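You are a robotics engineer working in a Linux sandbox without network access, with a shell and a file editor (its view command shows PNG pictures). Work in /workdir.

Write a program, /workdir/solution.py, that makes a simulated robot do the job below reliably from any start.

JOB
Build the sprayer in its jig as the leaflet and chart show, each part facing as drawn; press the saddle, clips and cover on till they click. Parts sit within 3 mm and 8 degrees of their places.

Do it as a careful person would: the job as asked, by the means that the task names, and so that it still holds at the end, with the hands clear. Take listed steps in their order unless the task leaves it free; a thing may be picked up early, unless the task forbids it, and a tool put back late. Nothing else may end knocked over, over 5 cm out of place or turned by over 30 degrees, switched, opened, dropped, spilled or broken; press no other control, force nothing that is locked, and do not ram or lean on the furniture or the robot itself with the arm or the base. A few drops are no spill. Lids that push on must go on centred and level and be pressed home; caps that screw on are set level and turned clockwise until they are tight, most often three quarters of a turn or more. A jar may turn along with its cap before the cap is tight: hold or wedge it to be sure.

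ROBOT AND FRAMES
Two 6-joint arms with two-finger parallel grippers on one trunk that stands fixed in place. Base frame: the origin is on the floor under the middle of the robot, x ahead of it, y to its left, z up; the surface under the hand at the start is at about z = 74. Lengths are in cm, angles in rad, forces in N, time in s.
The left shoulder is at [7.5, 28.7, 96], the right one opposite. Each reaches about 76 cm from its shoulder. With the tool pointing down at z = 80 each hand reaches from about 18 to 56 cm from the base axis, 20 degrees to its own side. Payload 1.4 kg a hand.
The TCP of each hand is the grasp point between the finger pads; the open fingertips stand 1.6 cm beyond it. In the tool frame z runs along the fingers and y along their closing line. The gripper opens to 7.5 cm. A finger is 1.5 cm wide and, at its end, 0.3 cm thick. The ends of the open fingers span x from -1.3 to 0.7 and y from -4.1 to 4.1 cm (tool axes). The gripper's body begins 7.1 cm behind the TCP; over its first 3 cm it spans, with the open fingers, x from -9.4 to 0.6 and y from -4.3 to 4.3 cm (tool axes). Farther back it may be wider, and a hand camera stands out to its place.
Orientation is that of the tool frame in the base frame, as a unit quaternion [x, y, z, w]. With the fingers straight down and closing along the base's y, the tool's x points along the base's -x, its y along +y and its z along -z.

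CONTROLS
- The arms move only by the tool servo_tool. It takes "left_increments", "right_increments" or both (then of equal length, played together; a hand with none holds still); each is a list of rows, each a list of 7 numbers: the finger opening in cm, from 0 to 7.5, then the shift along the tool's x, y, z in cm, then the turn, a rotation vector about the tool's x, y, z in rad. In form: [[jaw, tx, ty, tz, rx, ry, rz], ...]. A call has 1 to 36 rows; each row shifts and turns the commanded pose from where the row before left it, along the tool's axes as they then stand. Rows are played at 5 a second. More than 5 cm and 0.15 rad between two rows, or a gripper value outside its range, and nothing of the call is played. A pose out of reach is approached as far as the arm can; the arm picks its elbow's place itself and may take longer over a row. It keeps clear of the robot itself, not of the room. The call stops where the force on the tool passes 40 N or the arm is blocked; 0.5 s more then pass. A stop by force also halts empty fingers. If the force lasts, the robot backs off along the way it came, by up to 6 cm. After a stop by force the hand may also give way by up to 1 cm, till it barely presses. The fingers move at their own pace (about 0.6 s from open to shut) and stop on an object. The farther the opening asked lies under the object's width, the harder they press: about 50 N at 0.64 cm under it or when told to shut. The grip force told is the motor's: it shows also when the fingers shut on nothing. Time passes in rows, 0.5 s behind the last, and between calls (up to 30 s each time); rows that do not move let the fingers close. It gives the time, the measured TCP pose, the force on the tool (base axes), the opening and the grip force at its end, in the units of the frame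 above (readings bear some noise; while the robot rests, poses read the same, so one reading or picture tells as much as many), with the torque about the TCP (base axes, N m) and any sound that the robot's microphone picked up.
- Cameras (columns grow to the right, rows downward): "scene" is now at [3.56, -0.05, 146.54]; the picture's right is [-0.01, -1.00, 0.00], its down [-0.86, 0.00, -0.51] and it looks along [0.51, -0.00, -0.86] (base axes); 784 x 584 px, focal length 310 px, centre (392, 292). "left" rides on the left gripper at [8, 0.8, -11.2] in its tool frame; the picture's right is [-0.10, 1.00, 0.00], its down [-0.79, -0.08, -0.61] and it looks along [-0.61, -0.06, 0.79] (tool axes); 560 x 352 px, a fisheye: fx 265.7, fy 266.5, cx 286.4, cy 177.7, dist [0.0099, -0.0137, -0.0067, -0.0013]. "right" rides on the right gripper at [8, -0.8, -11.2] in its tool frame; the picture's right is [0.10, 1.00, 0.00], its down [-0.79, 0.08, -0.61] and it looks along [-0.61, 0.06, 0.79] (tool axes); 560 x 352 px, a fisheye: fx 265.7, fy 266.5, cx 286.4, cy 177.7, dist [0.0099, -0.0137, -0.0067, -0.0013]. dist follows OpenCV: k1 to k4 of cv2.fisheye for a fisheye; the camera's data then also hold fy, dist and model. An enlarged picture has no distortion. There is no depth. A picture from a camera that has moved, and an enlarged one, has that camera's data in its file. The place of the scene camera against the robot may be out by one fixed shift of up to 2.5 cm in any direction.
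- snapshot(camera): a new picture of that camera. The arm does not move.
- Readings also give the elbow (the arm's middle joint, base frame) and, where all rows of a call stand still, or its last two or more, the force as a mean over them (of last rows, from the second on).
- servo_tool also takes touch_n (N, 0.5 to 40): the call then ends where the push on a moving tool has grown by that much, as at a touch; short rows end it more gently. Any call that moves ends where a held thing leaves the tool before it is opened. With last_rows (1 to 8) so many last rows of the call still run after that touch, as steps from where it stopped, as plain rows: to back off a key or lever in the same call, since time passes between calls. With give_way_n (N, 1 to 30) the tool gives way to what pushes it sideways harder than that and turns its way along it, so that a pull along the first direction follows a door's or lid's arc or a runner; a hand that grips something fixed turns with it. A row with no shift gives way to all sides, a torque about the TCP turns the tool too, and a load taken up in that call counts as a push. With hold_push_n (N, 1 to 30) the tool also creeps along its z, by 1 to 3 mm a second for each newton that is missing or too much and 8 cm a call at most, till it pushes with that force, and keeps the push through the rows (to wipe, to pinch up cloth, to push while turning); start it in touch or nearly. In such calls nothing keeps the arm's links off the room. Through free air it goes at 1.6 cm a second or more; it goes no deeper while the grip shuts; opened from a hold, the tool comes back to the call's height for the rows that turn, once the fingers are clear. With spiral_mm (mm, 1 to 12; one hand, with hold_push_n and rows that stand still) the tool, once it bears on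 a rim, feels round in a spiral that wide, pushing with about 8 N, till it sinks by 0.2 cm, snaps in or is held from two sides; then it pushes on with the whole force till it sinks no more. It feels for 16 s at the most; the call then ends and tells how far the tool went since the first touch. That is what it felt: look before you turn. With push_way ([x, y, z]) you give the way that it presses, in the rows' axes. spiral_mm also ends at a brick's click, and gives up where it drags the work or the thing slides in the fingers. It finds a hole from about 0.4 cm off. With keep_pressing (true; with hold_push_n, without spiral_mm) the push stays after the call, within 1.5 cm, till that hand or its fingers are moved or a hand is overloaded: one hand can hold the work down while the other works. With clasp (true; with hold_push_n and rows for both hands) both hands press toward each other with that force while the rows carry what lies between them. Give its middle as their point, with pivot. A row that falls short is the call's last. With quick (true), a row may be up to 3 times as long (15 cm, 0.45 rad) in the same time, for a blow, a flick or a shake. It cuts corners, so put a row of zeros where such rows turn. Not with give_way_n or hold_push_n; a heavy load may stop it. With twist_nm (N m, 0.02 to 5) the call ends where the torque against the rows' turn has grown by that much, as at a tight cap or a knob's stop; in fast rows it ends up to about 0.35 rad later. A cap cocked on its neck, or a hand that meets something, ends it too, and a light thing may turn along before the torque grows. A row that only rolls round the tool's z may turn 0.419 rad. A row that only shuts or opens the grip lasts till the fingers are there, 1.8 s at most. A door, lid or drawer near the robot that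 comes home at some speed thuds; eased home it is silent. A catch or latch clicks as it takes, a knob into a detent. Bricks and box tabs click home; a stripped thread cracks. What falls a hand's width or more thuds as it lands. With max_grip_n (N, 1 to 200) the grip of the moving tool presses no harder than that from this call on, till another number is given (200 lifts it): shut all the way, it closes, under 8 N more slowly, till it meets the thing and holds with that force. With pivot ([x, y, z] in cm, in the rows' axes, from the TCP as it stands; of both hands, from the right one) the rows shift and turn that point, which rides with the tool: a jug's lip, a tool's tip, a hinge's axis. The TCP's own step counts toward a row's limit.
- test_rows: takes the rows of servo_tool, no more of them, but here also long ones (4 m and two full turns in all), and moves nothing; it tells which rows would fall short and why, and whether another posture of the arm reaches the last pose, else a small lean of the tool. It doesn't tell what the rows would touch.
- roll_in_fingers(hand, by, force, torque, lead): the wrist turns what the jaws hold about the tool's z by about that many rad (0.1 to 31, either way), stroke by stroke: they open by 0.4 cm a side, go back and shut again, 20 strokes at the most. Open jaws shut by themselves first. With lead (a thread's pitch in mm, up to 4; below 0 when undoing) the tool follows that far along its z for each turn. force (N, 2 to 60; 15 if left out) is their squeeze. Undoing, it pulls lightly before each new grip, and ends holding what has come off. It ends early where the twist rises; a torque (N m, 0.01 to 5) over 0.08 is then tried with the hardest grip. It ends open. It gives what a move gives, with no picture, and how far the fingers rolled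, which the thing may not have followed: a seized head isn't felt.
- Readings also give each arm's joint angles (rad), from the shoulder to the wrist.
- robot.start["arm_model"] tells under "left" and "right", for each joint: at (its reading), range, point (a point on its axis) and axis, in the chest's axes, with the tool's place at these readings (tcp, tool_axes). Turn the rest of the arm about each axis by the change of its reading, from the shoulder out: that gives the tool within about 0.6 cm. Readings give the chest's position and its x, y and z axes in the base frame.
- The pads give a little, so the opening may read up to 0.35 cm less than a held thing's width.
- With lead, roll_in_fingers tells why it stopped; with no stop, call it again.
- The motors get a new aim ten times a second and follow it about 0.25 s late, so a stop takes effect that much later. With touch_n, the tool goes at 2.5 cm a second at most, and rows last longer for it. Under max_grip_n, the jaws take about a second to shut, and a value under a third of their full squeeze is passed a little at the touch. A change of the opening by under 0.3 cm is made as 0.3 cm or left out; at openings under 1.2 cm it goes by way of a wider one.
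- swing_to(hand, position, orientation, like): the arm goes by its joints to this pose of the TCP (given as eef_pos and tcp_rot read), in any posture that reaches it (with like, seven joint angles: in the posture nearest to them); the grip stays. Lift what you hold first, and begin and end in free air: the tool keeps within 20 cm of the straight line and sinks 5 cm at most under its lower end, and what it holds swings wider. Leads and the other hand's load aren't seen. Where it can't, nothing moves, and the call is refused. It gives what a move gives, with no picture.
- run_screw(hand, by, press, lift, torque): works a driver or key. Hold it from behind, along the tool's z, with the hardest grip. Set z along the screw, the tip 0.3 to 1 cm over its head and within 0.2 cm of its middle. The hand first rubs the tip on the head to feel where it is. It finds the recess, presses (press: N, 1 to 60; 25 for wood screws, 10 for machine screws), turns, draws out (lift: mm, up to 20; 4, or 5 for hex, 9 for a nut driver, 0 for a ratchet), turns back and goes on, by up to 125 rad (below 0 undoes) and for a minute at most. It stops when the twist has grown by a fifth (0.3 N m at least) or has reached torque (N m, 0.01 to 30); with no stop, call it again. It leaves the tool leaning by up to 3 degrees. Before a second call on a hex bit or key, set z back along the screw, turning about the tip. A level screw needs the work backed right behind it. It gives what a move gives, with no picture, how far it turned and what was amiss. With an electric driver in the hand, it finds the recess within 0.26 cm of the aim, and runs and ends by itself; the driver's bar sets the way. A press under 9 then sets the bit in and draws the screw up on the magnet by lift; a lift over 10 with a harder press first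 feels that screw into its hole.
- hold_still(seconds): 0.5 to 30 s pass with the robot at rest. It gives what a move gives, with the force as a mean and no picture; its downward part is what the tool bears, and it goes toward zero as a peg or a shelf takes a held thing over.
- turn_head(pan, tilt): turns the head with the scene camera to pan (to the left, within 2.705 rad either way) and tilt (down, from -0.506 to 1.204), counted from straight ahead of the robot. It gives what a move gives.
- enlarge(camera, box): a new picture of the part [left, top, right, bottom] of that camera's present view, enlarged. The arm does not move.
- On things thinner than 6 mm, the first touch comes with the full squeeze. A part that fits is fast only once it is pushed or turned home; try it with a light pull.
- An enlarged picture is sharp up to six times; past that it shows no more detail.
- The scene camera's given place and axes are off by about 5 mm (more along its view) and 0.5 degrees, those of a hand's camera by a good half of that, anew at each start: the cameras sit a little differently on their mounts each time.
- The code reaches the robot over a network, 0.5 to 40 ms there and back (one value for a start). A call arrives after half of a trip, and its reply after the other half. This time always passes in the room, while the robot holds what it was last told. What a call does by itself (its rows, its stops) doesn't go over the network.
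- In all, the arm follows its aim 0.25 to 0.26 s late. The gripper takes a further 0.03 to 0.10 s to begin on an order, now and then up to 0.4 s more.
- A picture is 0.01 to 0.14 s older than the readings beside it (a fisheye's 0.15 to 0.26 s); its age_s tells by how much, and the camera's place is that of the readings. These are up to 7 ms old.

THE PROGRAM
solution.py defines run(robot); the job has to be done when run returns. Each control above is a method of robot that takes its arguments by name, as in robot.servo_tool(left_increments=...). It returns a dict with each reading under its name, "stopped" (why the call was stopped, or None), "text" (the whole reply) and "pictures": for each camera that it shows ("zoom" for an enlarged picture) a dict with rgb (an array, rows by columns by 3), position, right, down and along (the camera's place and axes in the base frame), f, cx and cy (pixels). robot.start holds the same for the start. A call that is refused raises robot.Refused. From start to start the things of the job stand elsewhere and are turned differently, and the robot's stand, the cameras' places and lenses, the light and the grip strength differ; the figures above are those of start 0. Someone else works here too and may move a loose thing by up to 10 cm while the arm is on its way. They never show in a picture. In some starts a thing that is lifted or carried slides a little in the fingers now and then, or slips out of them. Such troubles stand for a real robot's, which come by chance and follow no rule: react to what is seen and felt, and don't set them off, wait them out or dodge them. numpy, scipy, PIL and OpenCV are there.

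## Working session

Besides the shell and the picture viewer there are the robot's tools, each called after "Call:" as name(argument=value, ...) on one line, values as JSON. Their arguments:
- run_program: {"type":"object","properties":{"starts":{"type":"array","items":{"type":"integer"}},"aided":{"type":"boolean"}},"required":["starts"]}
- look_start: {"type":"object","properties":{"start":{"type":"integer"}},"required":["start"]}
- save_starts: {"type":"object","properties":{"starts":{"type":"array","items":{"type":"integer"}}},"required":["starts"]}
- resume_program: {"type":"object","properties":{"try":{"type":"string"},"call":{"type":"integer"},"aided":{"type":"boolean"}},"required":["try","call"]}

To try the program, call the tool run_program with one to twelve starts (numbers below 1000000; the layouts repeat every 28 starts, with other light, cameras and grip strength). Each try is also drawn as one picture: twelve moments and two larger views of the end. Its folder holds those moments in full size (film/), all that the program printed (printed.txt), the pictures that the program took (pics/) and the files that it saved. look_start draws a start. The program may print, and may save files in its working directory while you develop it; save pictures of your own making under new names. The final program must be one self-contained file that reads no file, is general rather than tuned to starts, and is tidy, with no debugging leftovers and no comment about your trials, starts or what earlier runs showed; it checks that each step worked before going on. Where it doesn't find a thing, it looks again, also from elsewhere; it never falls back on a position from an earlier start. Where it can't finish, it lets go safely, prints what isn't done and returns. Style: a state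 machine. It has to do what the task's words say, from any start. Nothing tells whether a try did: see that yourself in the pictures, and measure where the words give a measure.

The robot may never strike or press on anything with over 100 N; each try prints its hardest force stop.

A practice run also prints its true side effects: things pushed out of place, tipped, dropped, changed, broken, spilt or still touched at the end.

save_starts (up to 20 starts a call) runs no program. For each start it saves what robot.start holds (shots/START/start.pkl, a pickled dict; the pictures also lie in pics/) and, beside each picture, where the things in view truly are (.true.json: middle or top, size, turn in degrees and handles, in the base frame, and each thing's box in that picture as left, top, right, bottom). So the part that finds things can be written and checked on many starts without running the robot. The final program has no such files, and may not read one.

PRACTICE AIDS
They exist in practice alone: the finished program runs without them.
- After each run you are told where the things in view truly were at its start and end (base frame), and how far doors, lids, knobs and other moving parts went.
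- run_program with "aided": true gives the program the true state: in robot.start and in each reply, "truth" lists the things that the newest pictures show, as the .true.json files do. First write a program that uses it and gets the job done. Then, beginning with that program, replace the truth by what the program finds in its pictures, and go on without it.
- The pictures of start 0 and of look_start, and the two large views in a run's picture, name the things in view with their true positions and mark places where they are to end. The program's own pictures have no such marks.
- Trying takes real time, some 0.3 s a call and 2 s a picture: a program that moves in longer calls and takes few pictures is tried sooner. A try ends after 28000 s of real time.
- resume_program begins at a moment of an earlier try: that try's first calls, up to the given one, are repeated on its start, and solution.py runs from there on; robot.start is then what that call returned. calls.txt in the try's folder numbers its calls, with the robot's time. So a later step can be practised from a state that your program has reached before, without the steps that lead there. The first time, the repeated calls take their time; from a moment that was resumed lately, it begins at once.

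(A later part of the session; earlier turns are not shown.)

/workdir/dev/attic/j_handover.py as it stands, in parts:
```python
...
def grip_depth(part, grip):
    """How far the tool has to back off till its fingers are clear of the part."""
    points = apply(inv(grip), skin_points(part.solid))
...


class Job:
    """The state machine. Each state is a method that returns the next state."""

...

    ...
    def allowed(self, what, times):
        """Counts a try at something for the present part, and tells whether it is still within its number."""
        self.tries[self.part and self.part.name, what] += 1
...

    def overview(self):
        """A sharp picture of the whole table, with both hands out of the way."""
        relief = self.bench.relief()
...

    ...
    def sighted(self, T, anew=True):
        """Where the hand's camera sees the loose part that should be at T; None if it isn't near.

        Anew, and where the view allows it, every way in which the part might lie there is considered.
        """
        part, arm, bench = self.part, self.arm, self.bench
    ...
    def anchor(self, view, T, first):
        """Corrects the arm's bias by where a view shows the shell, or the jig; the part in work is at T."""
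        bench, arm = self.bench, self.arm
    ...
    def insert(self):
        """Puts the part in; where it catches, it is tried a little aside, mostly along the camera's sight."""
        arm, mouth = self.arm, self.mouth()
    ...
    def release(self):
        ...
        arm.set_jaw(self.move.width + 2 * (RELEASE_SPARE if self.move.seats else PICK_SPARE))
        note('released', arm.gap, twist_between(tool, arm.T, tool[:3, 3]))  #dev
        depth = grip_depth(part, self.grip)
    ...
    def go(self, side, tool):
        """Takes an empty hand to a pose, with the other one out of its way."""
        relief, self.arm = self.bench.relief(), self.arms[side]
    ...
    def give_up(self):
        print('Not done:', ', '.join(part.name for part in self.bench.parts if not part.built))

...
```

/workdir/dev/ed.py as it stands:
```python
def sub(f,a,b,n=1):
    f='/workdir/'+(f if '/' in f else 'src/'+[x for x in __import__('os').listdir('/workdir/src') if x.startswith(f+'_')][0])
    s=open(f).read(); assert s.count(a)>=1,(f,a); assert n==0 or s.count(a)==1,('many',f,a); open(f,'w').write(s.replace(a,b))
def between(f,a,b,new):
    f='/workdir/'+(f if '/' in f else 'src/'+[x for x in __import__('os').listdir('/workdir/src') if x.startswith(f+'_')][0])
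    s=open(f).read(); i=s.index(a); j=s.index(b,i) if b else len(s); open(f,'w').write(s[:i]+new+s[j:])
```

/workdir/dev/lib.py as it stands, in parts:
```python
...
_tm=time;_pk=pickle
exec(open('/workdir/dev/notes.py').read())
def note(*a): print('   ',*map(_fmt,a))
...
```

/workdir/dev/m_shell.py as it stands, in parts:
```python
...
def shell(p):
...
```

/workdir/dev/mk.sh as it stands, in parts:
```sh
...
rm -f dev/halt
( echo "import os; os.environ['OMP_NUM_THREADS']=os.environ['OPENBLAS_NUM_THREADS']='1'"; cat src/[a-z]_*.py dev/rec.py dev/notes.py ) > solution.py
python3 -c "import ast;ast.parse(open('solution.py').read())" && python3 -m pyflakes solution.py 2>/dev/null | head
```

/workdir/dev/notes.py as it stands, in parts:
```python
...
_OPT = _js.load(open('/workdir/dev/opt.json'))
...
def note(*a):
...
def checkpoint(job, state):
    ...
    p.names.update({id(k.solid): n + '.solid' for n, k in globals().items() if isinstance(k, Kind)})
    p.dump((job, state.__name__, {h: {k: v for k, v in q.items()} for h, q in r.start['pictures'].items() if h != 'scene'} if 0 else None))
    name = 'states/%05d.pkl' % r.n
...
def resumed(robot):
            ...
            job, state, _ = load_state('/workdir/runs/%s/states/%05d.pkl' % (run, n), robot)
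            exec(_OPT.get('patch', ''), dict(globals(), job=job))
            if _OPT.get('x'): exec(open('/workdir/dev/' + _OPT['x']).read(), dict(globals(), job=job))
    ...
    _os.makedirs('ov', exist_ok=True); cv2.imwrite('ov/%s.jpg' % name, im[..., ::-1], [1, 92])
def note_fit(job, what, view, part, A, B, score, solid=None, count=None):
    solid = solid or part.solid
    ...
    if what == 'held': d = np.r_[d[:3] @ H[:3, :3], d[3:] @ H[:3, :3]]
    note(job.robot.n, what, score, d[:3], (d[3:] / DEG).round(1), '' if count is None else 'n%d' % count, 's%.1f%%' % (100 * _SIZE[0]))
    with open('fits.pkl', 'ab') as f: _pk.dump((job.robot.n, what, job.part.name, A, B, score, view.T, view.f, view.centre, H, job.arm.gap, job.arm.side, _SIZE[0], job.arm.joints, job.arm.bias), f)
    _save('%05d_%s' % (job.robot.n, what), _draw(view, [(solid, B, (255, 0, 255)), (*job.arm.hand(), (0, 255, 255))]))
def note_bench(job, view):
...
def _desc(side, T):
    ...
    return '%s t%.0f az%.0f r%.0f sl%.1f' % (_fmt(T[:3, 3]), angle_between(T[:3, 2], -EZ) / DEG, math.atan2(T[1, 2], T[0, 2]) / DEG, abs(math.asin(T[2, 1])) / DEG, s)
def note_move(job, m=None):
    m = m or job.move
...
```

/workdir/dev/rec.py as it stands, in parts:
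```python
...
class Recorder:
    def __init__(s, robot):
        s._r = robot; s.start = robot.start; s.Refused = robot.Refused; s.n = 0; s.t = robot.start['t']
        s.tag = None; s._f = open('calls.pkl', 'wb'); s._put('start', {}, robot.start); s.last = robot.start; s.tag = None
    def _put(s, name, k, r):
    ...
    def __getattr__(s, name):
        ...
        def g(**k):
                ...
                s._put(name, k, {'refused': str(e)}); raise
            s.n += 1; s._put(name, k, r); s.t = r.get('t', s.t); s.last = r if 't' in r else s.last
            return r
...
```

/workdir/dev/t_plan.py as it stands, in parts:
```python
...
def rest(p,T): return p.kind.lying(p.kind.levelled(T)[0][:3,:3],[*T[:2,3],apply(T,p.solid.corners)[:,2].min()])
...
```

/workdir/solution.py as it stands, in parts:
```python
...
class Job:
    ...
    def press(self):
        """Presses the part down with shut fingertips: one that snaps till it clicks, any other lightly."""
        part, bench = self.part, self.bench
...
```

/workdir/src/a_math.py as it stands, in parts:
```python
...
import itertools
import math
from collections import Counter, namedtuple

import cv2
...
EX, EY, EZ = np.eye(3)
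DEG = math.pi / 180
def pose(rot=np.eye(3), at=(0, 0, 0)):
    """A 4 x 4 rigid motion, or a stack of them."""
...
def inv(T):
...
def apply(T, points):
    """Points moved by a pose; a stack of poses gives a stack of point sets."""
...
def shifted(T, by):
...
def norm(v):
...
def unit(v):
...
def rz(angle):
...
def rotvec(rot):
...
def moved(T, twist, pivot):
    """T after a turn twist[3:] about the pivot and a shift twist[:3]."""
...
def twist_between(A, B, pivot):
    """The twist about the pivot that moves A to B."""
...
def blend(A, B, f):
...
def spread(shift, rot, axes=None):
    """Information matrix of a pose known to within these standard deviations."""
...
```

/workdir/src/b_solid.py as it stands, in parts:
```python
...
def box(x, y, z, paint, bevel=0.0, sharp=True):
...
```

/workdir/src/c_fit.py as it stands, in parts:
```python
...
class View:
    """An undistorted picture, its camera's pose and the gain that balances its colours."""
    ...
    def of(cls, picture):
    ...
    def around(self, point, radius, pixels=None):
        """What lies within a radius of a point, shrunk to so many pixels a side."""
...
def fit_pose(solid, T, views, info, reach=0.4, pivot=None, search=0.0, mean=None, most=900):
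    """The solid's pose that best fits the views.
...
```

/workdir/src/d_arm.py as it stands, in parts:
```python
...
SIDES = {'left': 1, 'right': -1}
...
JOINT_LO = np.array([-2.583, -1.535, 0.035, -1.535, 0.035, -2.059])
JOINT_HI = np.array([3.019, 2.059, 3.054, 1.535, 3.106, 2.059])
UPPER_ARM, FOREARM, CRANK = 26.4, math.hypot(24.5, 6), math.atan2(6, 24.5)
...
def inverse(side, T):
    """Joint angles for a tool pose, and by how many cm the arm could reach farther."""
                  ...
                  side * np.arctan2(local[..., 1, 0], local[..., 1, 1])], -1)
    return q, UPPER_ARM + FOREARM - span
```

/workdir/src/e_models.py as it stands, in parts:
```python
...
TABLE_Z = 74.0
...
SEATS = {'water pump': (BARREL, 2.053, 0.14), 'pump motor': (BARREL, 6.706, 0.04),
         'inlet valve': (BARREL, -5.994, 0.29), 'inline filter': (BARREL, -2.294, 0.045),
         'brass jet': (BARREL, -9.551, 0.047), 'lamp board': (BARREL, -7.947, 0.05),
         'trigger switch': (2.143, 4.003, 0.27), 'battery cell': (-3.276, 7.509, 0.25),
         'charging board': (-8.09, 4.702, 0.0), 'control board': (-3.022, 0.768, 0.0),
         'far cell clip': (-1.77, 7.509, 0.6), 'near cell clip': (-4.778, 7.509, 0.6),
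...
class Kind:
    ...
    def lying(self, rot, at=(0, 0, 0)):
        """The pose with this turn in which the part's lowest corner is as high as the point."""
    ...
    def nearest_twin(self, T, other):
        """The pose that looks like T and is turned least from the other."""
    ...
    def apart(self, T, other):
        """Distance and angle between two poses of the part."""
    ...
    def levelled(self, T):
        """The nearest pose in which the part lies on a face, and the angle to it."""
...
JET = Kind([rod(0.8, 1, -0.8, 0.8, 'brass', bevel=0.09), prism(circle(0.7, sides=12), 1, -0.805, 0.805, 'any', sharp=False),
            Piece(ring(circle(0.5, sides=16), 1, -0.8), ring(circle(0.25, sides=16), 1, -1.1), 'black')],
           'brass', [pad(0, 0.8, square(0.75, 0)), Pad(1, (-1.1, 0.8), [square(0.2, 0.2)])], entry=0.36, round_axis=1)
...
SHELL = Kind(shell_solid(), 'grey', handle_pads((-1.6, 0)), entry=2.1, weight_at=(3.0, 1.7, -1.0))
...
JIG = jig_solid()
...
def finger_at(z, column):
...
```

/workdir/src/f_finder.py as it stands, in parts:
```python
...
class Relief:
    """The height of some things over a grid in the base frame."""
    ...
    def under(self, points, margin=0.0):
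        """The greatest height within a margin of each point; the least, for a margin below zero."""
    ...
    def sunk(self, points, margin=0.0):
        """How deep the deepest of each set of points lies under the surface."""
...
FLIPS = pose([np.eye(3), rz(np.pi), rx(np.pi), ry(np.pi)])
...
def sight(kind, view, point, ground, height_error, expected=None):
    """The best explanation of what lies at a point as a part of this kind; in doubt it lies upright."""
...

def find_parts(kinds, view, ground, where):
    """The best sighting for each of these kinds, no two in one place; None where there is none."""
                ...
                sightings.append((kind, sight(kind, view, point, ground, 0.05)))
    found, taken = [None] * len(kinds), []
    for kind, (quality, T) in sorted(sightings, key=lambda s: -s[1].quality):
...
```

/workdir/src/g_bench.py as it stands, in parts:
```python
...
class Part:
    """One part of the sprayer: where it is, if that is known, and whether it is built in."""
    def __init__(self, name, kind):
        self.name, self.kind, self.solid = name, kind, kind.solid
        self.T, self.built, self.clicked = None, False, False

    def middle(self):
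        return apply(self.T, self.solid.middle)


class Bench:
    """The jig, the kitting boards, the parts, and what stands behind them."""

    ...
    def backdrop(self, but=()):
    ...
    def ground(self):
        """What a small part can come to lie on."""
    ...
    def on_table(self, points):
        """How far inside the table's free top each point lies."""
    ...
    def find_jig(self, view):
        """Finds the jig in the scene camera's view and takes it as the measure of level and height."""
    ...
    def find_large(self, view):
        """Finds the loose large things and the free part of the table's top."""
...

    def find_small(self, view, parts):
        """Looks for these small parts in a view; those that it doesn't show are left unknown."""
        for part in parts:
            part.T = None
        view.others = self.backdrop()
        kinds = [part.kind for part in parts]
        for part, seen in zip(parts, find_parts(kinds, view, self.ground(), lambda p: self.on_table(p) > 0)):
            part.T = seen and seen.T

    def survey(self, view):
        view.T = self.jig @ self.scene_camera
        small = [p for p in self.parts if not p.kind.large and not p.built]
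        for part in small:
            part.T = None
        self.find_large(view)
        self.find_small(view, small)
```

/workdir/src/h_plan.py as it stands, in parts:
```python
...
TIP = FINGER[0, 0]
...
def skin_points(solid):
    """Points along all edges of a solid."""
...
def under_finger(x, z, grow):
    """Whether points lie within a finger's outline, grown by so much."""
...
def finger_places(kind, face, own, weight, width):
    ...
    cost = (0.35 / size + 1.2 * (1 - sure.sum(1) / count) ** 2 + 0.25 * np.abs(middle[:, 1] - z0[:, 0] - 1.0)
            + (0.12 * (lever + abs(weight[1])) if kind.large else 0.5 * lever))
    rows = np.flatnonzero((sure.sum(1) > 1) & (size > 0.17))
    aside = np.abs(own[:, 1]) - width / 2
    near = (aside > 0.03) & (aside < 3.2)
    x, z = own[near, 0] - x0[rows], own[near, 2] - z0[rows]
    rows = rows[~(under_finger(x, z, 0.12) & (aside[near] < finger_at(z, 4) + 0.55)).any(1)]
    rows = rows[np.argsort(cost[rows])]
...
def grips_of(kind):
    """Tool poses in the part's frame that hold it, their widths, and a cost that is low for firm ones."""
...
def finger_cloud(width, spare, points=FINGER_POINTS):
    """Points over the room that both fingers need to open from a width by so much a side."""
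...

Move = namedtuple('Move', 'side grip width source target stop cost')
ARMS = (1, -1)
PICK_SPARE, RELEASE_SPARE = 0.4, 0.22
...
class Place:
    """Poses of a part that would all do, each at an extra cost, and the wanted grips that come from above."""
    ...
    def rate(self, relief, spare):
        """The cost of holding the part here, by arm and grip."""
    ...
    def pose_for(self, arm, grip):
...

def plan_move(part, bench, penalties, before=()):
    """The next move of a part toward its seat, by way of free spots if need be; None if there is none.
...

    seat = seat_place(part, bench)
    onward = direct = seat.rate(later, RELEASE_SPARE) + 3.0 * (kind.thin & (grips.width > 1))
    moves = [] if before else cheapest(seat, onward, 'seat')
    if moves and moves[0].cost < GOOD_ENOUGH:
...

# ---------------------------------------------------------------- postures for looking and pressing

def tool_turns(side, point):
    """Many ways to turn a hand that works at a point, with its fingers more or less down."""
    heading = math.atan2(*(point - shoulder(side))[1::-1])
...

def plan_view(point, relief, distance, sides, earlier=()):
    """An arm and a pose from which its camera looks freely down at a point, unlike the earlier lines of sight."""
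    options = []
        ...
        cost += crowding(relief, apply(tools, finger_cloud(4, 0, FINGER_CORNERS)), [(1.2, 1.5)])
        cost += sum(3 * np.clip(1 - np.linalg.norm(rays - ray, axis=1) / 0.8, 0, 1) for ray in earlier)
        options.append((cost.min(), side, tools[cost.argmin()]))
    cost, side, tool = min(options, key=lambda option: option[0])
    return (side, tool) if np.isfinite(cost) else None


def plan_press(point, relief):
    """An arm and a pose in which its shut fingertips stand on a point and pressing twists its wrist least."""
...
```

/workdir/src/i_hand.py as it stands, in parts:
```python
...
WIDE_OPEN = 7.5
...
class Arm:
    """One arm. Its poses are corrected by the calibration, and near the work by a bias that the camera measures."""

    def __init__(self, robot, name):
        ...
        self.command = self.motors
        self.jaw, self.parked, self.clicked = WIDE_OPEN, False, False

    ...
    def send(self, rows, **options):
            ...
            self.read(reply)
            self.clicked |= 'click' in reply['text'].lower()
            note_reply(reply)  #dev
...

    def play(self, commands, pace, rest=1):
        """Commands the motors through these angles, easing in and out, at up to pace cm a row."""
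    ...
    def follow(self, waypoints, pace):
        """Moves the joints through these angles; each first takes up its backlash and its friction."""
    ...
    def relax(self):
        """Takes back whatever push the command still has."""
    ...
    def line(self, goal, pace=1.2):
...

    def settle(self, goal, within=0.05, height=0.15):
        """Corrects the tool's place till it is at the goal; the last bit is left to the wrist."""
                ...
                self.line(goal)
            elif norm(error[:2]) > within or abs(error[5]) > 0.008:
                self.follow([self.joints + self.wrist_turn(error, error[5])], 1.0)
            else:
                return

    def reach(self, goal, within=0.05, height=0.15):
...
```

```bash
cd /workdir/dev; cp ../src/j_job.py attic/j_job_v1.py; python3 - <<'E'
from ed import *
# ---- arm
sub('i',"self.clicked |= 'click' in reply['text'].lower()","self.clicks += len(re.findall('snap|click', str(reply.get('heard'))))")
sub('i',"self.jaw, self.parked, self.clicked = WIDE_OPEN, False, False","self.jaw, self.parked, self.clicks = WIDE_OPEN, False, 0")
sub('a',"import math\n","import math\nimport re\n")
sub('i',"""    def settle(self, goal, within=0.05, height=0.15):""","""    def steer(self, goal, within):
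        \"\"\"Turns the wrist till the tool is over the goal, unless it is already; tells whether it was.\"\"\"
        error = twist_between(self.T, goal, self.T[:3, 3])
        there = norm(error[:2]) < within and abs(error[5]) < within / 6
        if not there:
            self.follow([self.joints + self.wrist_turn(error, error[5])], 1.0)
        return there

    def settle(self, goal, within=0.05, height=0.15):""")
sub('i',"""            elif norm(error[:2]) > within or abs(error[5]) > 0.008:
                self.follow([self.joints + self.wrist_turn(error, error[5])], 1.0)
            else:
                return
""","""            elif self.steer(goal, within):
                return
""")
# ---- grips
sub('h',"under_finger(x, z, 0.12) &","under_finger(x, z, 0.28) &")
sub('h',"""            + (0.12 * (lever + abs(weight[1])) if kind.large else 0.5 * lever))
""","""            + (0.12 * (lever + abs(weight[1])) if kind.large else 0.5 * lever))
    cost += 0.6 * (width < 0.3) * np.maximum(0, 2.2 - x.max(1))
""")
sub('h',"Move = namedtuple('Move', 'side grip width source target stop cost')","Move = namedtuple('Move', 'side grip width target stop cost')")
between('h','def plan_move','    seat = seat_place','''def plan_move(part, bench, start, before=(), aside=False):
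    """The next move of a part toward its seat, by way of free spots if need be; None if there is none.

    start is what it costs to take the part, by arm and grip. With aside, the part is not seated by this move.
    With before, these parts are to be built in first, and the part only gets out of their way.
    """
    kind, grips = part.kind, grips_of(part.kind)
    now = bench.relief([part])
    later = bench.relief([part, *before], before) if before else now
    if not np.isfinite(start).any():
        return None

    def cheapest(place, costs, stop):
        arm, grip = np.unravel_index((start + costs).argmin(), start.shape)
        total = start[arm, grip] + costs[arm, grip]
        if np.isfinite(total):
            return [Move(ARMS[arm], grips.T[grip], grips.width[grip], place.pose_for(arm, grip), stop, total)]
        return []

''')
sub('h',"moves = [] if before else cheapest(seat, onward, 'seat')","moves = [] if before or aside else cheapest(seat, onward, 'seat')")
sub('h',"""

# ---------------------------------------------------------------- postures for looking and pressing
""",'''

def grip_gaps(kind, grip):
    """How unlike this grip each known one is, for each twin of the part."""
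    change = inv(grips_of(kind).T) @ (kind.twins @ grip)[:, None]
    angle = np.arccos(np.clip((np.trace(change[..., :3, :3], axis1=-2, axis2=-1) - 1) / 2, -1, 1))
    return np.linalg.norm(change[..., :3, 3], axis=-1) + 2 * angle


def plan_pick(part, bench, failures, before):
    """The pose in which a loose part is taken and its next move; grips like those that failed are avoided."""
    kind, grips = part.kind, grips_of(part.kind)
    source = Place(kind, part.T @ kind.twins)
    start = source.rate(bench.relief([part]), PICK_SPARE) + grips.cost
    for side, grip in failures:
        start[ARMS.index(side)] += 2.0 * np.clip(1.5 - grip_gaps(kind, grip).min(0), 0, 1)
    move = plan_move(part, bench, start, before)
    if move is None:
        return None, None
    return source.pose_for(ARMS.index(move.side), np.abs(grips.T - move.grip).sum((1, 2)).argmin()), move


def plan_put_down(part, bench, side, grip):
    """A move that lays aside a part that is already held, and the twin of the part that it is meant for."""
    gaps = grip_gaps(part.kind, grip)
    start = np.full((2, gaps.shape[1]), np.inf)
    start[ARMS.index(side)] = np.where(gaps.min(0) < gaps.min() + 0.6, 10 * gaps.min(0), np.inf)
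    move = plan_move(part, bench, start, aside=True)
    return move and part.kind.nearest_twin(inv(grip), inv(move.grip)), move


# ---------------------------------------------------------------- postures for looking and pressing
''')
sub('h','''def plan_view(point, relief, distance, sides, earlier=()):
    """An arm and a pose from which its camera looks freely down at a point, unlike the earlier lines of sight."""''',
'''def plan_view(point, relief, distance, sides, earlier=(), facing=np.zeros(3)):
    """An arm and a pose from which its camera looks freely down at a point.

    The line of sight is unlike the earlier ones, and shows a face that has the normal facing.
    """''')
sub('h',"""        cost += sum(3 * np.clip(1 - np.linalg.norm(rays - ray, axis=1) / 0.8, 0, 1) for ray in earlier)
""","""        cost += sum(7 * np.clip(1 - np.linalg.norm(rays - ray, axis=1) / 0.9, 0, 1) for ray in earlier)
        cost -= 6 * np.minimum(np.abs(rays @ facing), 0.6)
""")
sub('h',"options.append((cost.min(), side, tools[cost.argmin()]))\n    cost, side, tool = min(options, key=lambda option: option[0])\n    return (side, tool) if np.isfinite(cost) else None\n\n\ndef plan_press","options.append((cost.min() + 1.5 * (side != sides[0]), side, tools[cost.argmin()]))\n    cost, side, tool = min(options, key=lambda option: option[0])\n    return (side, tool) if np.isfinite(cost) else None\n\n\ndef plan_press")
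# ---- bench
sub('g',"""        self.T, self.built, self.clicked = None, False, False
""","""        self.T, self.last_seen, self.measured = None, None, False
        self.built, self.clicked = False, False
        self.failures = []
""")
sub('g',"""    def middle(self):
        return apply(self.T, self.solid.middle)
""","""    def middle(self):
        return apply(self.T, self.solid.middle)

    def lose(self):
        self.T, self.last_seen, self.measured = None, self.last_seen if self.T is None else self.middle(), False
""")
between('g','    def find_small',None,'''    def find_small(self, view, parts):
        """Looks for these small parts in a view; those that it doesn't show are left unknown."""
        view.others = self.backdrop()
        kinds = [part.kind for part in parts]
        known = [(p.solid, p.T) for p in self.parts if p.T is not None and not p.kind.large]
        for part, seen in zip(parts, find_parts(kinds, view, self.ground(), lambda p: self.on_table(p) > 0, known)):
            part.T = seen and seen.T

    def survey(self, view):
        """Finds the loose things in the scene camera's view; parts that are still where they were are kept."""
        view.T = self.jig @ self.scene_camera
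        self.find_large(view)
        small = [p for p in self.parts if not p.kind.large and not p.built and not p.measured]
        for part in small:
            if part.T is not None:
                close = view.around(part.T[:3, 3], 2 * part.kind.reach + 1)
                close.others = self.backdrop([part])
                if fit_pose(part.solid, part.T, [close], spread(0.4, 0.03), 0.3, search=0.8, most=300).score < 0.5:
                    part.lose()
        self.find_small(view, [part for part in small if part.T is None])

    def in_shell(self, part):
        """Whether a part lies in or on the shell in the jig."""
        if part is self.shell or not self.shell.built:
            return False
        return Relief([(SHELL.solid, self.shell.T)]).under(part.T[:3, 3], 0.2) > TABLE_Z and part.T[2, 3] > TABLE_Z + 2.5
''')
sub('f',"def find_parts(kinds, view, ground, where):","def find_parts(kinds, view, ground, where, known):")
sub('f',"found, taken = [None] * len(kinds), []","found, taken = [None] * len(kinds), list(known)")
E
cat > ../src/j_job.py <<'E'


# ---------------------------------------------------------------- the job

GRIP_FORCE, PINCH_FORCE = 30, 6
STEP = 0.45


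def backed_off(tool, by, up=0.0):
    return shifted(tool, up * EZ - by * tool[:3, 2])


def grip_depth(part, grip):
    """How far the tool has to back off till its fingers are clear of the part."""
    points = apply(inv(grip), skin_points(part.solid))
    near = (np.abs(points[:, 1]) < 4.5) & (points[:, 0] < 1.0) & (points[:, 0] > finger_at(points[:, 2], 1) - 0.4)
    return TIP + 0.5 - points[near, 2].min(initial=0.0)


class Job:
    """The state machine. Each state is a method that returns the next state."""

    def __init__(self, robot):
        self.robot, self.bench = robot, Bench()
        self.arms = {side: Arm(robot, name) for name, side in SIDES.items()}
        self.arm, self.ready, self.holding = self.arms[1], False, False
        self.part, self.before = None, ()
        self.move = self.grip = self.first_grip = self.released_at = None
        self.tries, self.doubts = Counter(), []

    def run(self, state):
        while state is not None:
            checkpoint(self, state)  #dev
            try:
                state = state()
            except (Stopped, self.robot.Refused):
                note_stop(self)  #dev
                state = self.recover if self.allowed('recover', 8) else None
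        missing = [part.name for part in self.bench.parts if not part.built]
        print('Not done: ' + ', '.join(missing) if missing else 'The sprayer is built.')
        if self.doubts:
            print('Not surely in place: ' + ', '.join(self.doubts))

    def allowed(self, what, times):
        """Counts a try at something for the present part, and tells whether it is still within its number."""
        self.tries[self.part and self.part.name, what] += 1
        return self.tries[self.part and self.part.name, what] <= times

    def go(self, side, tool):
        """Takes an empty hand to a pose, with the other one out of its way."""
        relief = self.bench.relief()
        self.arm = self.arms[-side]
        self.arm.park(relief)
        self.arm = self.arms[side]
        self.arm.travel(tool, relief)

    def clear_hands(self):
        relief = self.bench.relief()
        for self.arm in (self.arm, self.arms[-self.arm.side]):
            self.arm.park(relief)

    # ------------------------------------------------------------ finding things

    def overview(self):
        """A sharp picture of the whole table, with both hands out of the way."""
        self.clear_hands()
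        wide = self.robot.snapshot(camera='scene')['pictures']['scene']
        size = np.array(wide['rgb'].shape[1::-1])
        corners = [[size / 2 + np.array([(i, j), (i + 1, j + 1)]) * size * wide['f'] / 1760 for i in range(-2, 2)]
                   for j in (-1, 0)]
        tiles = [[self.robot.enlarge(camera='scene', box=box.ravel().tolist())['pictures']['zoom'] for box in row]
                 for row in corners]
        view = View.of(dict(tiles[0][0], rgb=np.vstack([np.hstack([tile['rgb'] for tile in row]) for row in tiles])))
        view.T = View.of(wide).T
        return view

    def set_up(self):
        """Finds the jig, measures both arms against it, and finds the parts."""
        bench = self.bench
        for pan, tilt in ((0, 1.0), (0, 0.92), (0.2, 1.06), (-0.2, 1.06)):
            self.robot.turn_head(pan=pan, tilt=tilt)
            view = self.overview()
            if bench.find_jig(view):
                break
        else:
            return self.finish
        calibration = Calibration(self.arms, bench)
        for arm in self.arms.values():
            arm.jaw, found = 4.0, 0
            for T in calibration.viewpoints(arm):
                if found < 7:
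                    self.go(arm.side, T)
                    found += calibration.observe(arm)
            note('cal', arm.name, found, len(calibration.finger_views))  #dev
            if found < 3:
                return self.set_up if self.allowed('set up', 1) else self.finish
        note('calibration', calibration.unknowns[:12], calibration.unknowns[12:], (calibration.misfits(calibration.unknowns) ** 2).sum(1).round())  #dev
        bench.survey(view)
        note_bench(self, view)  #dev
        self.ready = True
        return self.choose

    def choose(self):
        """Takes up the leaflet's next part; before the shell, whatever lies where the shell is to go."""
        bench = self.bench
        todo = [part for part in bench.parts if not part.built]
        if not todo:
            return self.finish
        self.part, self.before = todo[0], ()
        if self.part is bench.shell:
            room = Relief([(SHELL.solid, bench.seat(bench.shell))])
            for i, part in enumerate(todo[1:-1], 1):
                if part.T is not None and (room.under(apply(part.T, part.solid.corners), 2.5) > TABLE_Z + 0.1).any():
                    self.part, self.before = part, todo[:i]
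                    break
        if self.part.T is None:
            return self.search
        return self.check if bench.in_shell(self.part) and not self.part.measured else self.plan

    def search(self):
        """Looks over the table for a part, and where that fails, from above with a hand's camera."""
        part, bench = self.part, self.bench
        if not self.allowed('search', 7):
            return self.finish
        view = self.overview()
        bench.survey(view)
        note_bench(self, view)  #dev
        places = [bench.jig[:3, 3] + (x, y, 0) for y in (0, 18, -18, 36, -36) for x in (6, -10)]
        for place in [part.last_seen] * (part.last_seen is not None) + places:
            if part.T is not None or part.kind.large:
                break
            place = np.r_[place[:2], TABLE_Z + 2]
            found = plan_view(place, bench.relief(), 27, ARMS)
            if found:
                self.arms[found[0]].jaw = WIDE_OPEN
                self.go(*found)
                bench.find_small(self.arm.look(place, 16, []), [part])
                note('scan', place, part.T is not None)  #dev
        return self.choose if part.T is not None or self.allowed('miss', 1) else self.finish

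    def sighted(self, T, anew=True):
        """Where the hand's camera sees the loose part that should be at T; None if it isn't near.

        Anew, and where the view allows it, every way in which the part might lie there is considered.
        """
        part, arm, bench = self.part, self.arm, self.bench
        kind, others = part.kind, bench.backdrop([part])
        if kind.large:
            view = arm.look(blend(arm.T, T, 0.5)[:3, 3], 13, others)
        else:
            view = arm.look(T[:3, 3], 2 * kind.reach + 1.5, others)
        if part.measured:
            return T if self.anchor(view, T, anew) else None
        if anew and not kind.large and not kind.thin and view.T[2, 2] < -0.4:
            quality, seen = sight(kind, view, T[:3, 3], bench.ground(), 0.15, T)
        else:
            doubt = 0.6 if anew else 0.2
            tilt, yaw = (0.01, 0.04) if kind.large else (0.02, 0.04) if kind.thin else (0.02, 0.1)
            info = spread((doubt, doubt, doubt / 2.5), (tilt, tilt, yaw))
            fits = [fit_pose(part.solid, T @ flip, [view], info, 0.35, search=1.6 * doubt)
                    for flip in FLIPS[:4 if anew and kind.thin else 1]]
            fit = fits[np.argmax([bias * fit.count * (fit.score - 0.35) for bias, fit in zip((1.3, 1.1, 1, 1), fits)])]
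            quality, seen = fit.score - 0.2, fit.T
        note_fit(self, 'sight', view, part, T, seen, quality)  #dev
        return kind.nearest_twin(seen, T) if quality > 0.18 else None

    def anchor(self, view, T, first):
        """Corrects the arm's bias by where a view shows the shell, or the jig; the part in work is at T."""
        bench, arm = self.bench, self.arm
        solid, base = (SHELL.solid, bench.shell.T) if bench.shell.built else (JIG, bench.jig)
        others, views, doubt = view.others, [view], 0.35 if first else 0.12
        if first and not self.part.kind.large:
            views.insert(0, arm.look(blend(T, base, 0.3)[:3, 3], 13, others[:-1]))
        for each in views:
            each.others = [thing for thing in others if thing[0] is not solid] + [(self.part.solid, T)]
        fit = fit_pose(solid, base, views, spread(doubt, doubt / 30), 0.25, arm.T[:3, 3], 1.5 * doubt)
        note_fit(self, 'base', views[0], None, base, fit.T, fit.score, solid, count=fit.count)  #dev
        view.others = others
        if fit.score > 0.4:
            arm.correct(base @ inv(fit.T), view)
        return fit.score > 0.4

    # ------------------------------------------------------------ picking a part up

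    def plan(self):
        part, bench = self.part, self.bench
        if not self.allowed('plan', 14):
            return self.finish
        source, self.move = plan_pick(part, bench, part.failures, self.before)
        note_move(self, source)  #dev
        if self.move is None:
            if part.measured and part.kind.apart(part.T, bench.seat(part))[0] < 0.5:
                self.doubts.append(part.name)
                return self.accept
            part.lose()
            return self.search if self.allowed('no plan', 2) else self.finish
        part.T, self.grip = source, self.move.grip
        return self.approach

    def approach(self):
        """Brings the open fingers round the part, sighting it twice on the way."""
        part, depth = self.part, grip_depth(self.part, self.grip)
        arm = self.arms[self.move.side]
        arm.jaw = min(WIDE_OPEN, self.move.width + 2 * PICK_SPARE)
        self.go(arm.side, backed_off(part.T @ self.grip, depth + 2.5, 1.0))
        for last in (False, True):
            seen = self.sighted(part.T, not last)
            if seen is None:
                part.failures.append((arm.side, self.grip))
                part.lose()
                return self.search
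            shift, angle = part.kind.apart(seen, part.T)
            part.T = seen
            if shift > 1.0 or angle > 0.2:
                return self.plan
            arm.reach(backed_off(seen @ self.grip, 0 if last else depth), *((0.08, 0.1) if last else (0.3, 0.4)))
        miss = (arm.T - part.T @ self.grip)[:3, 3]
        note('reach', miss, arm.force)  #dev
        return self.grasp if norm(miss) < 0.45 else self.let_go

    def gripping(self):
        return self.arm.gap > 0.03 and -0.33 < self.arm.gap - self.move.width < 0.1

    def grasp(self):
        part, arm = self.part, self.arm
        planned = inv(self.grip)
        off = twist_between(planned, inv(arm.T) @ part.T, np.zeros(3))
        self.grip = self.first_grip = inv(moved(planned, off * (1, 0, 1, 0, 1, 0), np.zeros(3)))
        arm.set_jaw(0, GRIP_FORCE)
        note('gap', arm.gap, self.move.width, 'F', arm.force)  #dev
        if not self.gripping():
            return self.let_go
        self.holding, part.measured = True, False
        arm.line(shifted(arm.T, 2.5 * EZ))
        if self.gripping() and self.measure_grip(self.look_at_load(), 0.6):
            return self.carry
        arm.line(shifted(arm.T, -2.2 * EZ))
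        return self.let_go

    def let_go(self):
        """Gives up a grip; the part is then sighted anew."""
        arm, tool = self.arm, self.arm.T
        self.holding = False
        self.part.failures.append((arm.side, self.move.grip))
        arm.relax()
        arm.set_jaw(max(arm.gap, self.move.width) + 2 * PICK_SPARE)
        arm.line(backed_off(tool, grip_depth(self.part, self.grip) + 1.5, 1.0))
        return self.relocate

    def relocate(self):
        part = self.part
        part.measured = False
        if not self.bench.in_shell(part):
            seen = self.sighted(part.T)
            if seen is None:
                part.lose()
            part.T = seen
        return self.choose

    def held(self):
        return self.arm.T @ inv(self.grip)

    def look_at_load(self):
        part, arm = self.part, self.arm
        middle = blend(arm.T, self.held(), 0.5 if part.kind.large else 1)[:3, 3]
        return arm.look(middle, 13 if part.kind.large else max(4.5, part.kind.reach + 1.5), self.bench.backdrop([part]))

    def measure_grip(self, view, search):
        """Measures how the part lies in the fingers, where it may have slid, and tells whether it is seen there."""
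        part, arm, T = self.part, self.arm, self.held()
        tcp, square = arm.T[:3, 3], 0.03 if part.kind.large else 0.01
        info = spread((0.15, 0.03, 0.15), (square, 0.1, square), arm.T)
        fit = fit_pose(part.solid, T, [view], info, 0.3, tcp, search, arm.T @ inv(self.first_grip))
        if fit.score < 0.4:
            info = spread((0.4, 0.03, 0.4), (square, 0.2, square), arm.T)
            slid = max((fit_pose(part.solid, moved(T, np.r_[0, 0, 0, angle * arm.T[:3, 1]], tcp), [view], info, 0.35, tcp, 1.2)
                        for angle in (0, -0.25, 0.25, -0.5, 0.5)), key=lambda fit: fit.score)
            if slid.score > 0.5 and slid.count > 0.5 * fit.count:
                fit, self.first_grip = slid, inv(slid.T) @ arm.T
        note_fit(self, 'held', view, part, T, fit.T, fit.score, count=fit.count)  #dev
        if fit.score > 0.35:
            self.grip = inv(fit.T) @ arm.T
        return fit.score > 0.35

    # ------------------------------------------------------------ putting it in

    def rise(self):
        """How far above its seat the part is to be let go, so that the fingers, as they hold it, stay clear."""
        if self.move.stop != 'seat':
            return 0.0
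        seat = self.part.kind.nearest_twin(self.bench.seat(self.part), self.move.target)
        fingers = apply(seat @ self.grip, finger_cloud(self.move.width, 0.1))
        planned = (self.move.target - seat)[2, 3]
        return float(np.clip(self.bench.relief([self.part]).sunk(fingers) + 0.1, 0, planned + 0.6))

    def mouth(self):
        """How far above its place the part begins to enter it."""
        return self.part.kind.entry if self.move.stop == 'seat' else 0.0

    def tool_for(self, offset):
        """The tool's pose that has the held part at its place, or so far from it."""
        held = self.held()
        place = self.bench.seat(self.part) if self.move.stop == 'seat' else self.move.target
        return self.part.kind.nearest_twin(shifted(place, offset), held) @ self.grip

    def carry(self):
        part, arm, move = self.part, self.arm, self.move
        goal = shifted(move.target, (self.mouth() + 1.3) * EZ) @ self.grip
        if move.stop == 'table':
            goal = shifted(move.target, 1.5 * EZ) @ move.grip
        elif not reachable(arm.side, move.target @ self.grip):
            return self.lay_aside
        arm.travel(goal, self.bench.relief([part]), apply(inv(self.grip), skin_points(part.solid)[::3]))
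        return self.put_down if move.stop == 'table' else self.align

    def lay_aside(self):
        """Plans to put the held part down, so that it can be taken better."""
        part, arm = self.part, self.arm
        part.failures.append((arm.side, self.move.grip))
        arm.line(shifted(arm.T, 3 * EZ))
        in_hand, move = plan_put_down(part, self.bench, arm.side, self.grip)
        if move is None or not self.allowed('lay aside', 4):
            move = self.move._replace(target=part.T, grip=self.grip, stop='table')
        else:
            self.grip = self.first_grip = inv(in_hand)
        self.move = move
        note_move(self, self.held())  #dev
        return self.carry

    def align(self):
        """Brings the part just over the mouth of its place."""
        part, arm = self.part, self.arm
        for looks in range(4):
            view = self.look_at_load()
            seen = self.measure_grip(view, 0.3)
            anchored = self.anchor(view, self.held(), not looks)
            if not (looks or seen and anchored) and self.allowed('unseen', 2):
                return self.lay_aside
            goal = self.tool_for((0.35 + max(self.mouth(), self.rise())) * EZ)
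            if not reachable(arm.side, goal) and self.allowed('unreachable', 2):
                return self.lay_aside
            error = twist_between(arm.T, goal, self.held()[:3, 3])
            note('align', error[:3], error[3:] / DEG)  #dev
            arm.settle(goal, 0.05, 0.3)
            if norm(error[:2]) < 0.15 and abs(error[2]) < 0.5 and norm(error[3:]) * part.kind.reach < 0.25:
                break
        return self.insert

    def lower(self, aside, rise):
        """Lowers the part in short steps, steering it on the way, and tells how far above its place it stays."""
        arm = self.arm
        goal, caught, stalls = self.tool_for(aside + rise * EZ), self.mouth() - 0.65 - rise, 0
        left = (arm.T - goal)[2, 3]
        while left > 0.07 and stalls < 2:
            step = STEP if left > caught else left
            arm.line(shifted(goal, max(left - step, -0.1) * EZ), 0.5)
            if (arm.T - goal)[2, 3] > max(caught, 0.07):
                arm.steer(goal, 0.09)
            stalls += left - (arm.T - goal)[2, 3] < 0.3 * min(step, left)
            left = (arm.T - goal)[2, 3]
            note('  step', (arm.T - goal)[:3, 3], arm.force)  #dev
        for _ in range(2):
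            if (arm.T - goal)[2, 3] > 0.1 and arm.force[2] < 4:
                arm.push(-1.5 * EZ, arm.T[:3, 3])
                note('  push', (arm.T - goal)[:3, 3], arm.force)  #dev
        view = self.look_at_load()
        self.measure_grip(view, 0.3)
        self.anchor(view, self.held(), False)
        note('inserted rise', rise, (arm.T - self.tool_for(np.zeros(3)))[:3, 3])  #dev
        return (arm.T - self.tool_for(np.zeros(3)))[2, 3]

    def insert(self):
        """Puts the part in; where it catches, it is tried a little aside, mostly along the camera's sight."""
        arm, kind, rise = self.arm, self.part.kind, self.rise()
        ahead = unit((self.held() - arm.camera())[:3, 3] * (1, 1, 0))
        deep_enough = max(rise + 0.27, 0.45 * kind.snaps, 0 if kind.large else self.mouth() - 0.65)
        for along, across in ((0, 0), (0.22, 0), (-0.22, 0), (0, 0.16), (0, -0.16), (0.45, 0), (-0.45, 0)):
            aside = along * ahead + across * np.cross(EZ, ahead)
            if along or across:
                arm.relax()
                arm.line(shifted(arm.T, 0.4 * EZ), 0.6)
                arm.settle(self.tool_for(aside + (0.35 + max(self.mouth(), rise)) * EZ), 0.05, 0.3)
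            if self.lower(aside, rise) < deep_enough:
                return self.release
        arm.relax()
        return self.lay_aside if self.allowed('caught', 2) else self.release

    def put_down(self):
        """Sets the part on a level spot."""
        part, arm, target = self.part, self.arm, self.move.target
        self.measure_grip(self.look_at_load(), 0.3)
        tool = target @ self.move.grip
        T = part.kind.nearest_twin(tool @ inv(self.grip), target)
        level = part.kind.levelled(T)[0] if part.kind.levelled(target)[1] < 0.05 else T
        floor = apply(target, part.solid.corners)[:, 2].min()
        goal = part.kind.lying(level[:3, :3], (*level[:2, 3], floor)) @ inv(T) @ tool
        goal = goal if reachable(arm.side, goal) else tool
        arm.reach(shifted(goal, 0.5 * EZ), 0.3, 0.3)
        arm.line(shifted(goal, -0.2 * EZ), 0.5)
        note('down', twist_between(arm.T, goal, goal[:3, 3]), arm.force)  #dev
        return self.release

    def release(self):
        """Opens the fingers as far as there is room, and backs off along them."""
        part, arm, width = self.part, self.arm, self.move.width
        part.T, tool, relief = self.held(), arm.T, self.bench.relief([part])
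        spares = [spare for spare in (0.3, PICK_SPARE) if relief.sunk(apply(tool, finger_cloud(width, spare + 0.15))) < 0]
        arm.relax()
        self.holding, self.released_at = False, tool
        arm.set_jaw(width + 2 * max(spares, default=RELEASE_SPARE))
        note('released', arm.gap, (arm.T - tool)[:3, 3])  #dev
        depth = grip_depth(part, self.grip)
        arm.line(backed_off(tool, depth), 0.8)
        arm.line(backed_off(tool, depth + 1.5, 1.0))
        note_truth(self)  #dev
        return self.check if self.move.stop == 'seat' else self.relocate

    # ------------------------------------------------------------ checking, mending and pressing

    def look_at_part(self):
        """A view of the part in work, made true by the shell or the jig; none if they aren't seen."""
        part, arm = self.part, self.arm
        view = arm.look(blend(arm.T, part.T, 0.7 if part.kind.large else 1)[:3, 3],
                        14 if part.kind.large else max(4.5, part.kind.reach + 2), self.bench.backdrop([part]))
        return [view] if self.anchor(view, part.T, True) else []

    def fit_in_shell(self, views):
        """The pose of the part in work that fits these views best; if it isn't at its seat, it may be turned."""
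        part = self.part
        seat = part.kind.nearest_twin(self.bench.seat(part), part.T)
        starts = [(part.T, 0.6)] + [(seat, 0)] * (part.kind.apart(part.T, seat)[0] < 1.5)
        fits = [fit_pose(part.solid, T, views, spread(0.3, 0.12), 0.3, search=search) for T, search in starts]
        if max(fit.score for fit in fits) < 0.55 and not part.kind.large:
            T = starts[-1][0]
            fits += [fit_pose(part.solid, moved(T, np.r_[0, 0, 0.2, angle * axis], T[:3, 3]), views, spread(0.5, 0.2), 0.45, search=0.7)
                     for axis in T[:3, :3].T for angle in (-0.6, -0.3, 0.3, 0.6)]
        return max(fits, key=lambda fit: fit.score)

    def check(self):
        """Measures from two or three sides how the part lies in its seat."""
        part, bench, kind = self.part, self.bench, self.part.kind
        if not self.allowed('check', 14):
            return self.finish
        near_hand = norm((self.arm.T - part.T)[:3, 3]) < (16 if kind.large else 9)
        views, fit = self.look_at_part() if near_hand else [], None
        for looks in range(3):
            rays = [unit(part.T[:3, 3] - view.T[:3, 3]) for view in views]
            facing = part.T[:3, np.argmin(part.solid.hi - part.solid.lo)] * kind.thin
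            found = plan_view(part.middle(), bench.relief(), 27 if kind.large else 19, (self.arm.side, -self.arm.side), rays, facing)
            if found:
                self.arms[found[0]].jaw = 6.0
                self.go(*found)
                views = self.look_at_part() + views
            if len(views) < 2:
                continue
            fit = self.fit_in_shell(views)
            shift, angle = kind.apart(fit.T, bench.seat(part))
            for k, view in enumerate(views): note_fit(self, 'placed%d' % k, view, part, kind.nearest_twin(bench.seat(part), fit.T), fit.T, fit.score, count=fit.count, quiet=k)  #dev
            note('CHECK', part.name, shift, angle / DEG)  #dev
            leeway = 1.6 if part.clicked else 1.0 if len(views) < 3 else 1.3
            if fit.score > 0.42 and shift < 0.2 * leeway and angle < (5.5 + 3 * (kind is JET)) * DEG * leeway ** 0.7:
                part.T = fit.T
                return self.press if kind.snaps and not part.clicked and self.allowed('press', 3) else self.accept
            if len(views) > 2 or fit.score > 0.5 and kind.snaps and not part.clicked:
                break
        if fit is None or fit.score < 0.35:
            part.lose()
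            return self.search
        part.T, part.measured = fit.T, True
        return self.mend

    def mend(self):
        """Chooses how to set right a part that doesn't sit well: by a pinch, a press, or a new grip."""
        part, seat = self.part, self.bench.seat(self.part)
        aside, angle = norm((part.T - seat)[:2, 3]), part.kind.apart(part.T, seat)[1]
        if part.clicked and not part.kind.large:
            self.doubts.append(part.name)
            return self.accept
        if aside < 0.45 and angle < 30 * DEG:
            turned = abs(rotvec(part.kind.nearest_twin(part.T, seat) @ inv(seat))[2]) > 0.5 * angle
            if part.kind is JET and self.released_at is not None and turned and self.allowed('pinch', 2):
                return self.pinch
            if angle < 20 * DEG and self.allowed('press', 3):
                return self.press
        return self.plan

    def pinch(self):
        """Squares the part by shutting the fingers lightly where they let go of it."""
        part, tool, arm = self.part, self.released_at, self.arms[self.move.side]
        depth, arm.jaw = grip_depth(part, self.grip), self.move.width + 2 * PICK_SPARE
        self.go(arm.side, backed_off(tool, depth + 1.5, 1.0))
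        self.look_at_part()
        arm.reach(backed_off(tool, depth), 0.2, 0.3)
        arm.reach(tool, 0.08, 0.15)
        arm.set_jaw(0, PINCH_FORCE)
        note('pinch', arm.gap)  #dev
        return self.release

    def press(self):
        """Presses the part down with shut fingertips: one that snaps till it clicks, any other lightly."""
        part, bench = self.part, self.bench
        for spot in part.kind.press_at:
            point = apply(part.kind.nearest_twin(part.T, bench.seat(part)), spot)
            found = plan_press(point, bench.relief())
            if not found:
                continue
            side, tool = found
            arm = self.arms[side]
            arm.jaw, arm.clicks = 0.0, 0
            self.go(side, shifted(tool, 2 * EZ))
            note('press', arm.name, _desc(side, tool))  #dev
            self.look_at_part()
            arm.reach(shifted(tool, 0.5 * EZ), 0.08, 0.2)
            arm.line(shifted(tool, -0.1 * EZ), 0.5)
            note('touch', (arm.T - tool)[:3, 3], arm.force)  #dev
            touching = arm.command
            for _ in range(8 if part.kind.snaps else 1):
                if not arm.clicks and arm.force[2] < 31:
                    arm.push(-4.0 * EZ, point)
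                    note('push', (arm.T - tool)[:3, 3], arm.force, arm.clicks)  #dev
            arm.play([touching], 1.0)
            arm.line(shifted(tool, 2 * EZ))
            part.clicked |= arm.clicks > 0
            note_truth(self)  #dev
            if arm.clicks:
                break
        self.arm.set_jaw(4.0)
        return self.check

    def accept(self):
        part, bench = self.part, self.bench
        part.T, part.built = part.T if part is bench.shell else bench.seat(part), True
        self.released_at = None
        note_truth(self, True)  #dev
        return self.choose

    # ------------------------------------------------------------ troubles and the end

    def recover(self):
        """After a move that was stopped: lifts the hand, and goes on with its load or looks for the part."""
        part, arm = self.part, self.arm
        arm.resume()
        if self.holding and self.gripping():
            arm.line(shifted(arm.T, 1.5 * EZ))
            return self.carry if self.allowed('carry on', 1) else self.lay_aside
        if self.holding:
            part.T, self.holding = self.held(), False
        arm.line(backed_off(arm.T, 2.0, 2.0))
        if not self.ready:
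            return self.set_up
        if not part.built:
            part.lose()
        return self.choose

    def finish(self):
        self.clear_hands()


def run(robot):
    robot = Recorder(robot)  #dev
    if resumed(robot): return  #dev
    job = Job(robot)
    job.run(job.set_up)
E
python3 - <<'E'
from ed import *
sub('d',"""    return q, UPPER_ARM + FOREARM - span
""","""    return q, UPPER_ARM + FOREARM - span


def reachable(side, T):
    q, slack = inverse(side, T)
    return slack > 0.25 and np.minimum(q - JOINT_LO, JOINT_HI - q).min() > 0.035
""")
sub('i',"""    def play(self, commands""",'''    def resume(self):
        """After a stop, lets the arm and the fingers come to rest."""
        self.send([[self.jaw] + [0.0] * 6] * 4)
        self.command = self.motors

    def play(self, commands''')
sub('dev/notes.py',"def note_fit(job, what, view, part, A, B, score, solid=None, count=None):","def note_fit(job, what, view, part, A, B, score, solid=None, count=None, quiet=0):")
sub('dev/notes.py',"    note(job.robot.n, what, score,","    if not quiet: note(job.robot.n, what, score,")
sub('dev/notes.py',"(*job.arm.hand(), (0, 255, 255))]))","(*view.others[-1], (0, 255, 255))]))")
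between('dev/notes.py','def note_move','_KNOWN','''def note_move(job, source):
    m = job.move
    if m is None: return note('NO PLAN')
    note('LR'[m.side < 0], 'w%.1f c%.1f' % (m.width, m.cost), _desc(m.side, source @ m.grip), '->', _desc(m.side, m.target @ m.grip), m.stop)
def note_stop(job):
    import sys
    note('STOPPED', repr(sys.exc_info()[1])[:200], 'gap', job.arm.gap, job.arm.force)
def _truth(job, name):
    xs = [x for k, x in job.robot.truth.items() if k[0] in name]
    return xs
def note_truth(job, final=False):
    p = job.part; sh = _truth(job, 'lower shell')
    if not sh: return
    sh = sh[0]; S = pose(rz((sh['yaw'] + 90) * DEG), sh['centre']) @ pose(at=-SHELL.solid.middle - (.1, .07, -.1))
    want = np.array(SEATS.get(p.name, (0, 0, 0))) + p.solid.middle
    if p is job.bench.shell: return note('TRUTH shell', sh['centre'], sh['yaw'], sh['tilt'])
    xs = [(apply(inv(S), x['centre']) - want, x) for x in _truth(job, p.name)]
    if xs:
        d, x = min(xs, key=lambda a: norm(a[0]))
        note('FINAL' if final else 'TRUTH', p.name, d, 'yaw %.0f tilt %d' % (x['yaw'] - sh['yaw'], x['tilt']))
''')
sub('dev/rec.py',"s.n += 1; s._put(name, k, r);","""new = {}
            for x in r.get('truth') or []: new[x['name'], sum(q[0] == x['name'] for q in new)] = x
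            s.truth.update(new)
            s.n += 1; s._put(name, k, r);""")
sub('dev/rec.py',"s.tag = None; s._f","s.truth = {}; s.tag = None; s._f")
sub('dev/notes.py',"""            exec(_OPT.get('patch', '')""","""            for o, new in [(job, Job(robot))] + [(p, Part(p.name, p.kind)) for p in job.bench.parts] + [(a, Arm(robot, a.name)) for a in job.arms.values() if 0]:
                for k, v in vars(new).items(): vars(o).setdefault(k, v)
            for a in job.arms.values(): vars(a).setdefault('clicks', 0)
            job.ready = True
            exec(_OPT.get('patch', '')""")
E
grep -n "Job(robot))\]" notes.py | head -2; grep -n "self.lens" ../src/i_hand.py
```

```text
46:            for o, new in [(job, Job(robot))] + [(p, Part(p.name, p.kind)) for p in job.bench.parts] + [(a, Arm(robot, a.name)) for a in job.arms.values() if 0]:
23:        self.lens = lens['f'], np.array([lens['cx'], lens['cy']]), np.array(lens['rgb'].shape[1::-1])
170:        f, centre, size = self.lens
```

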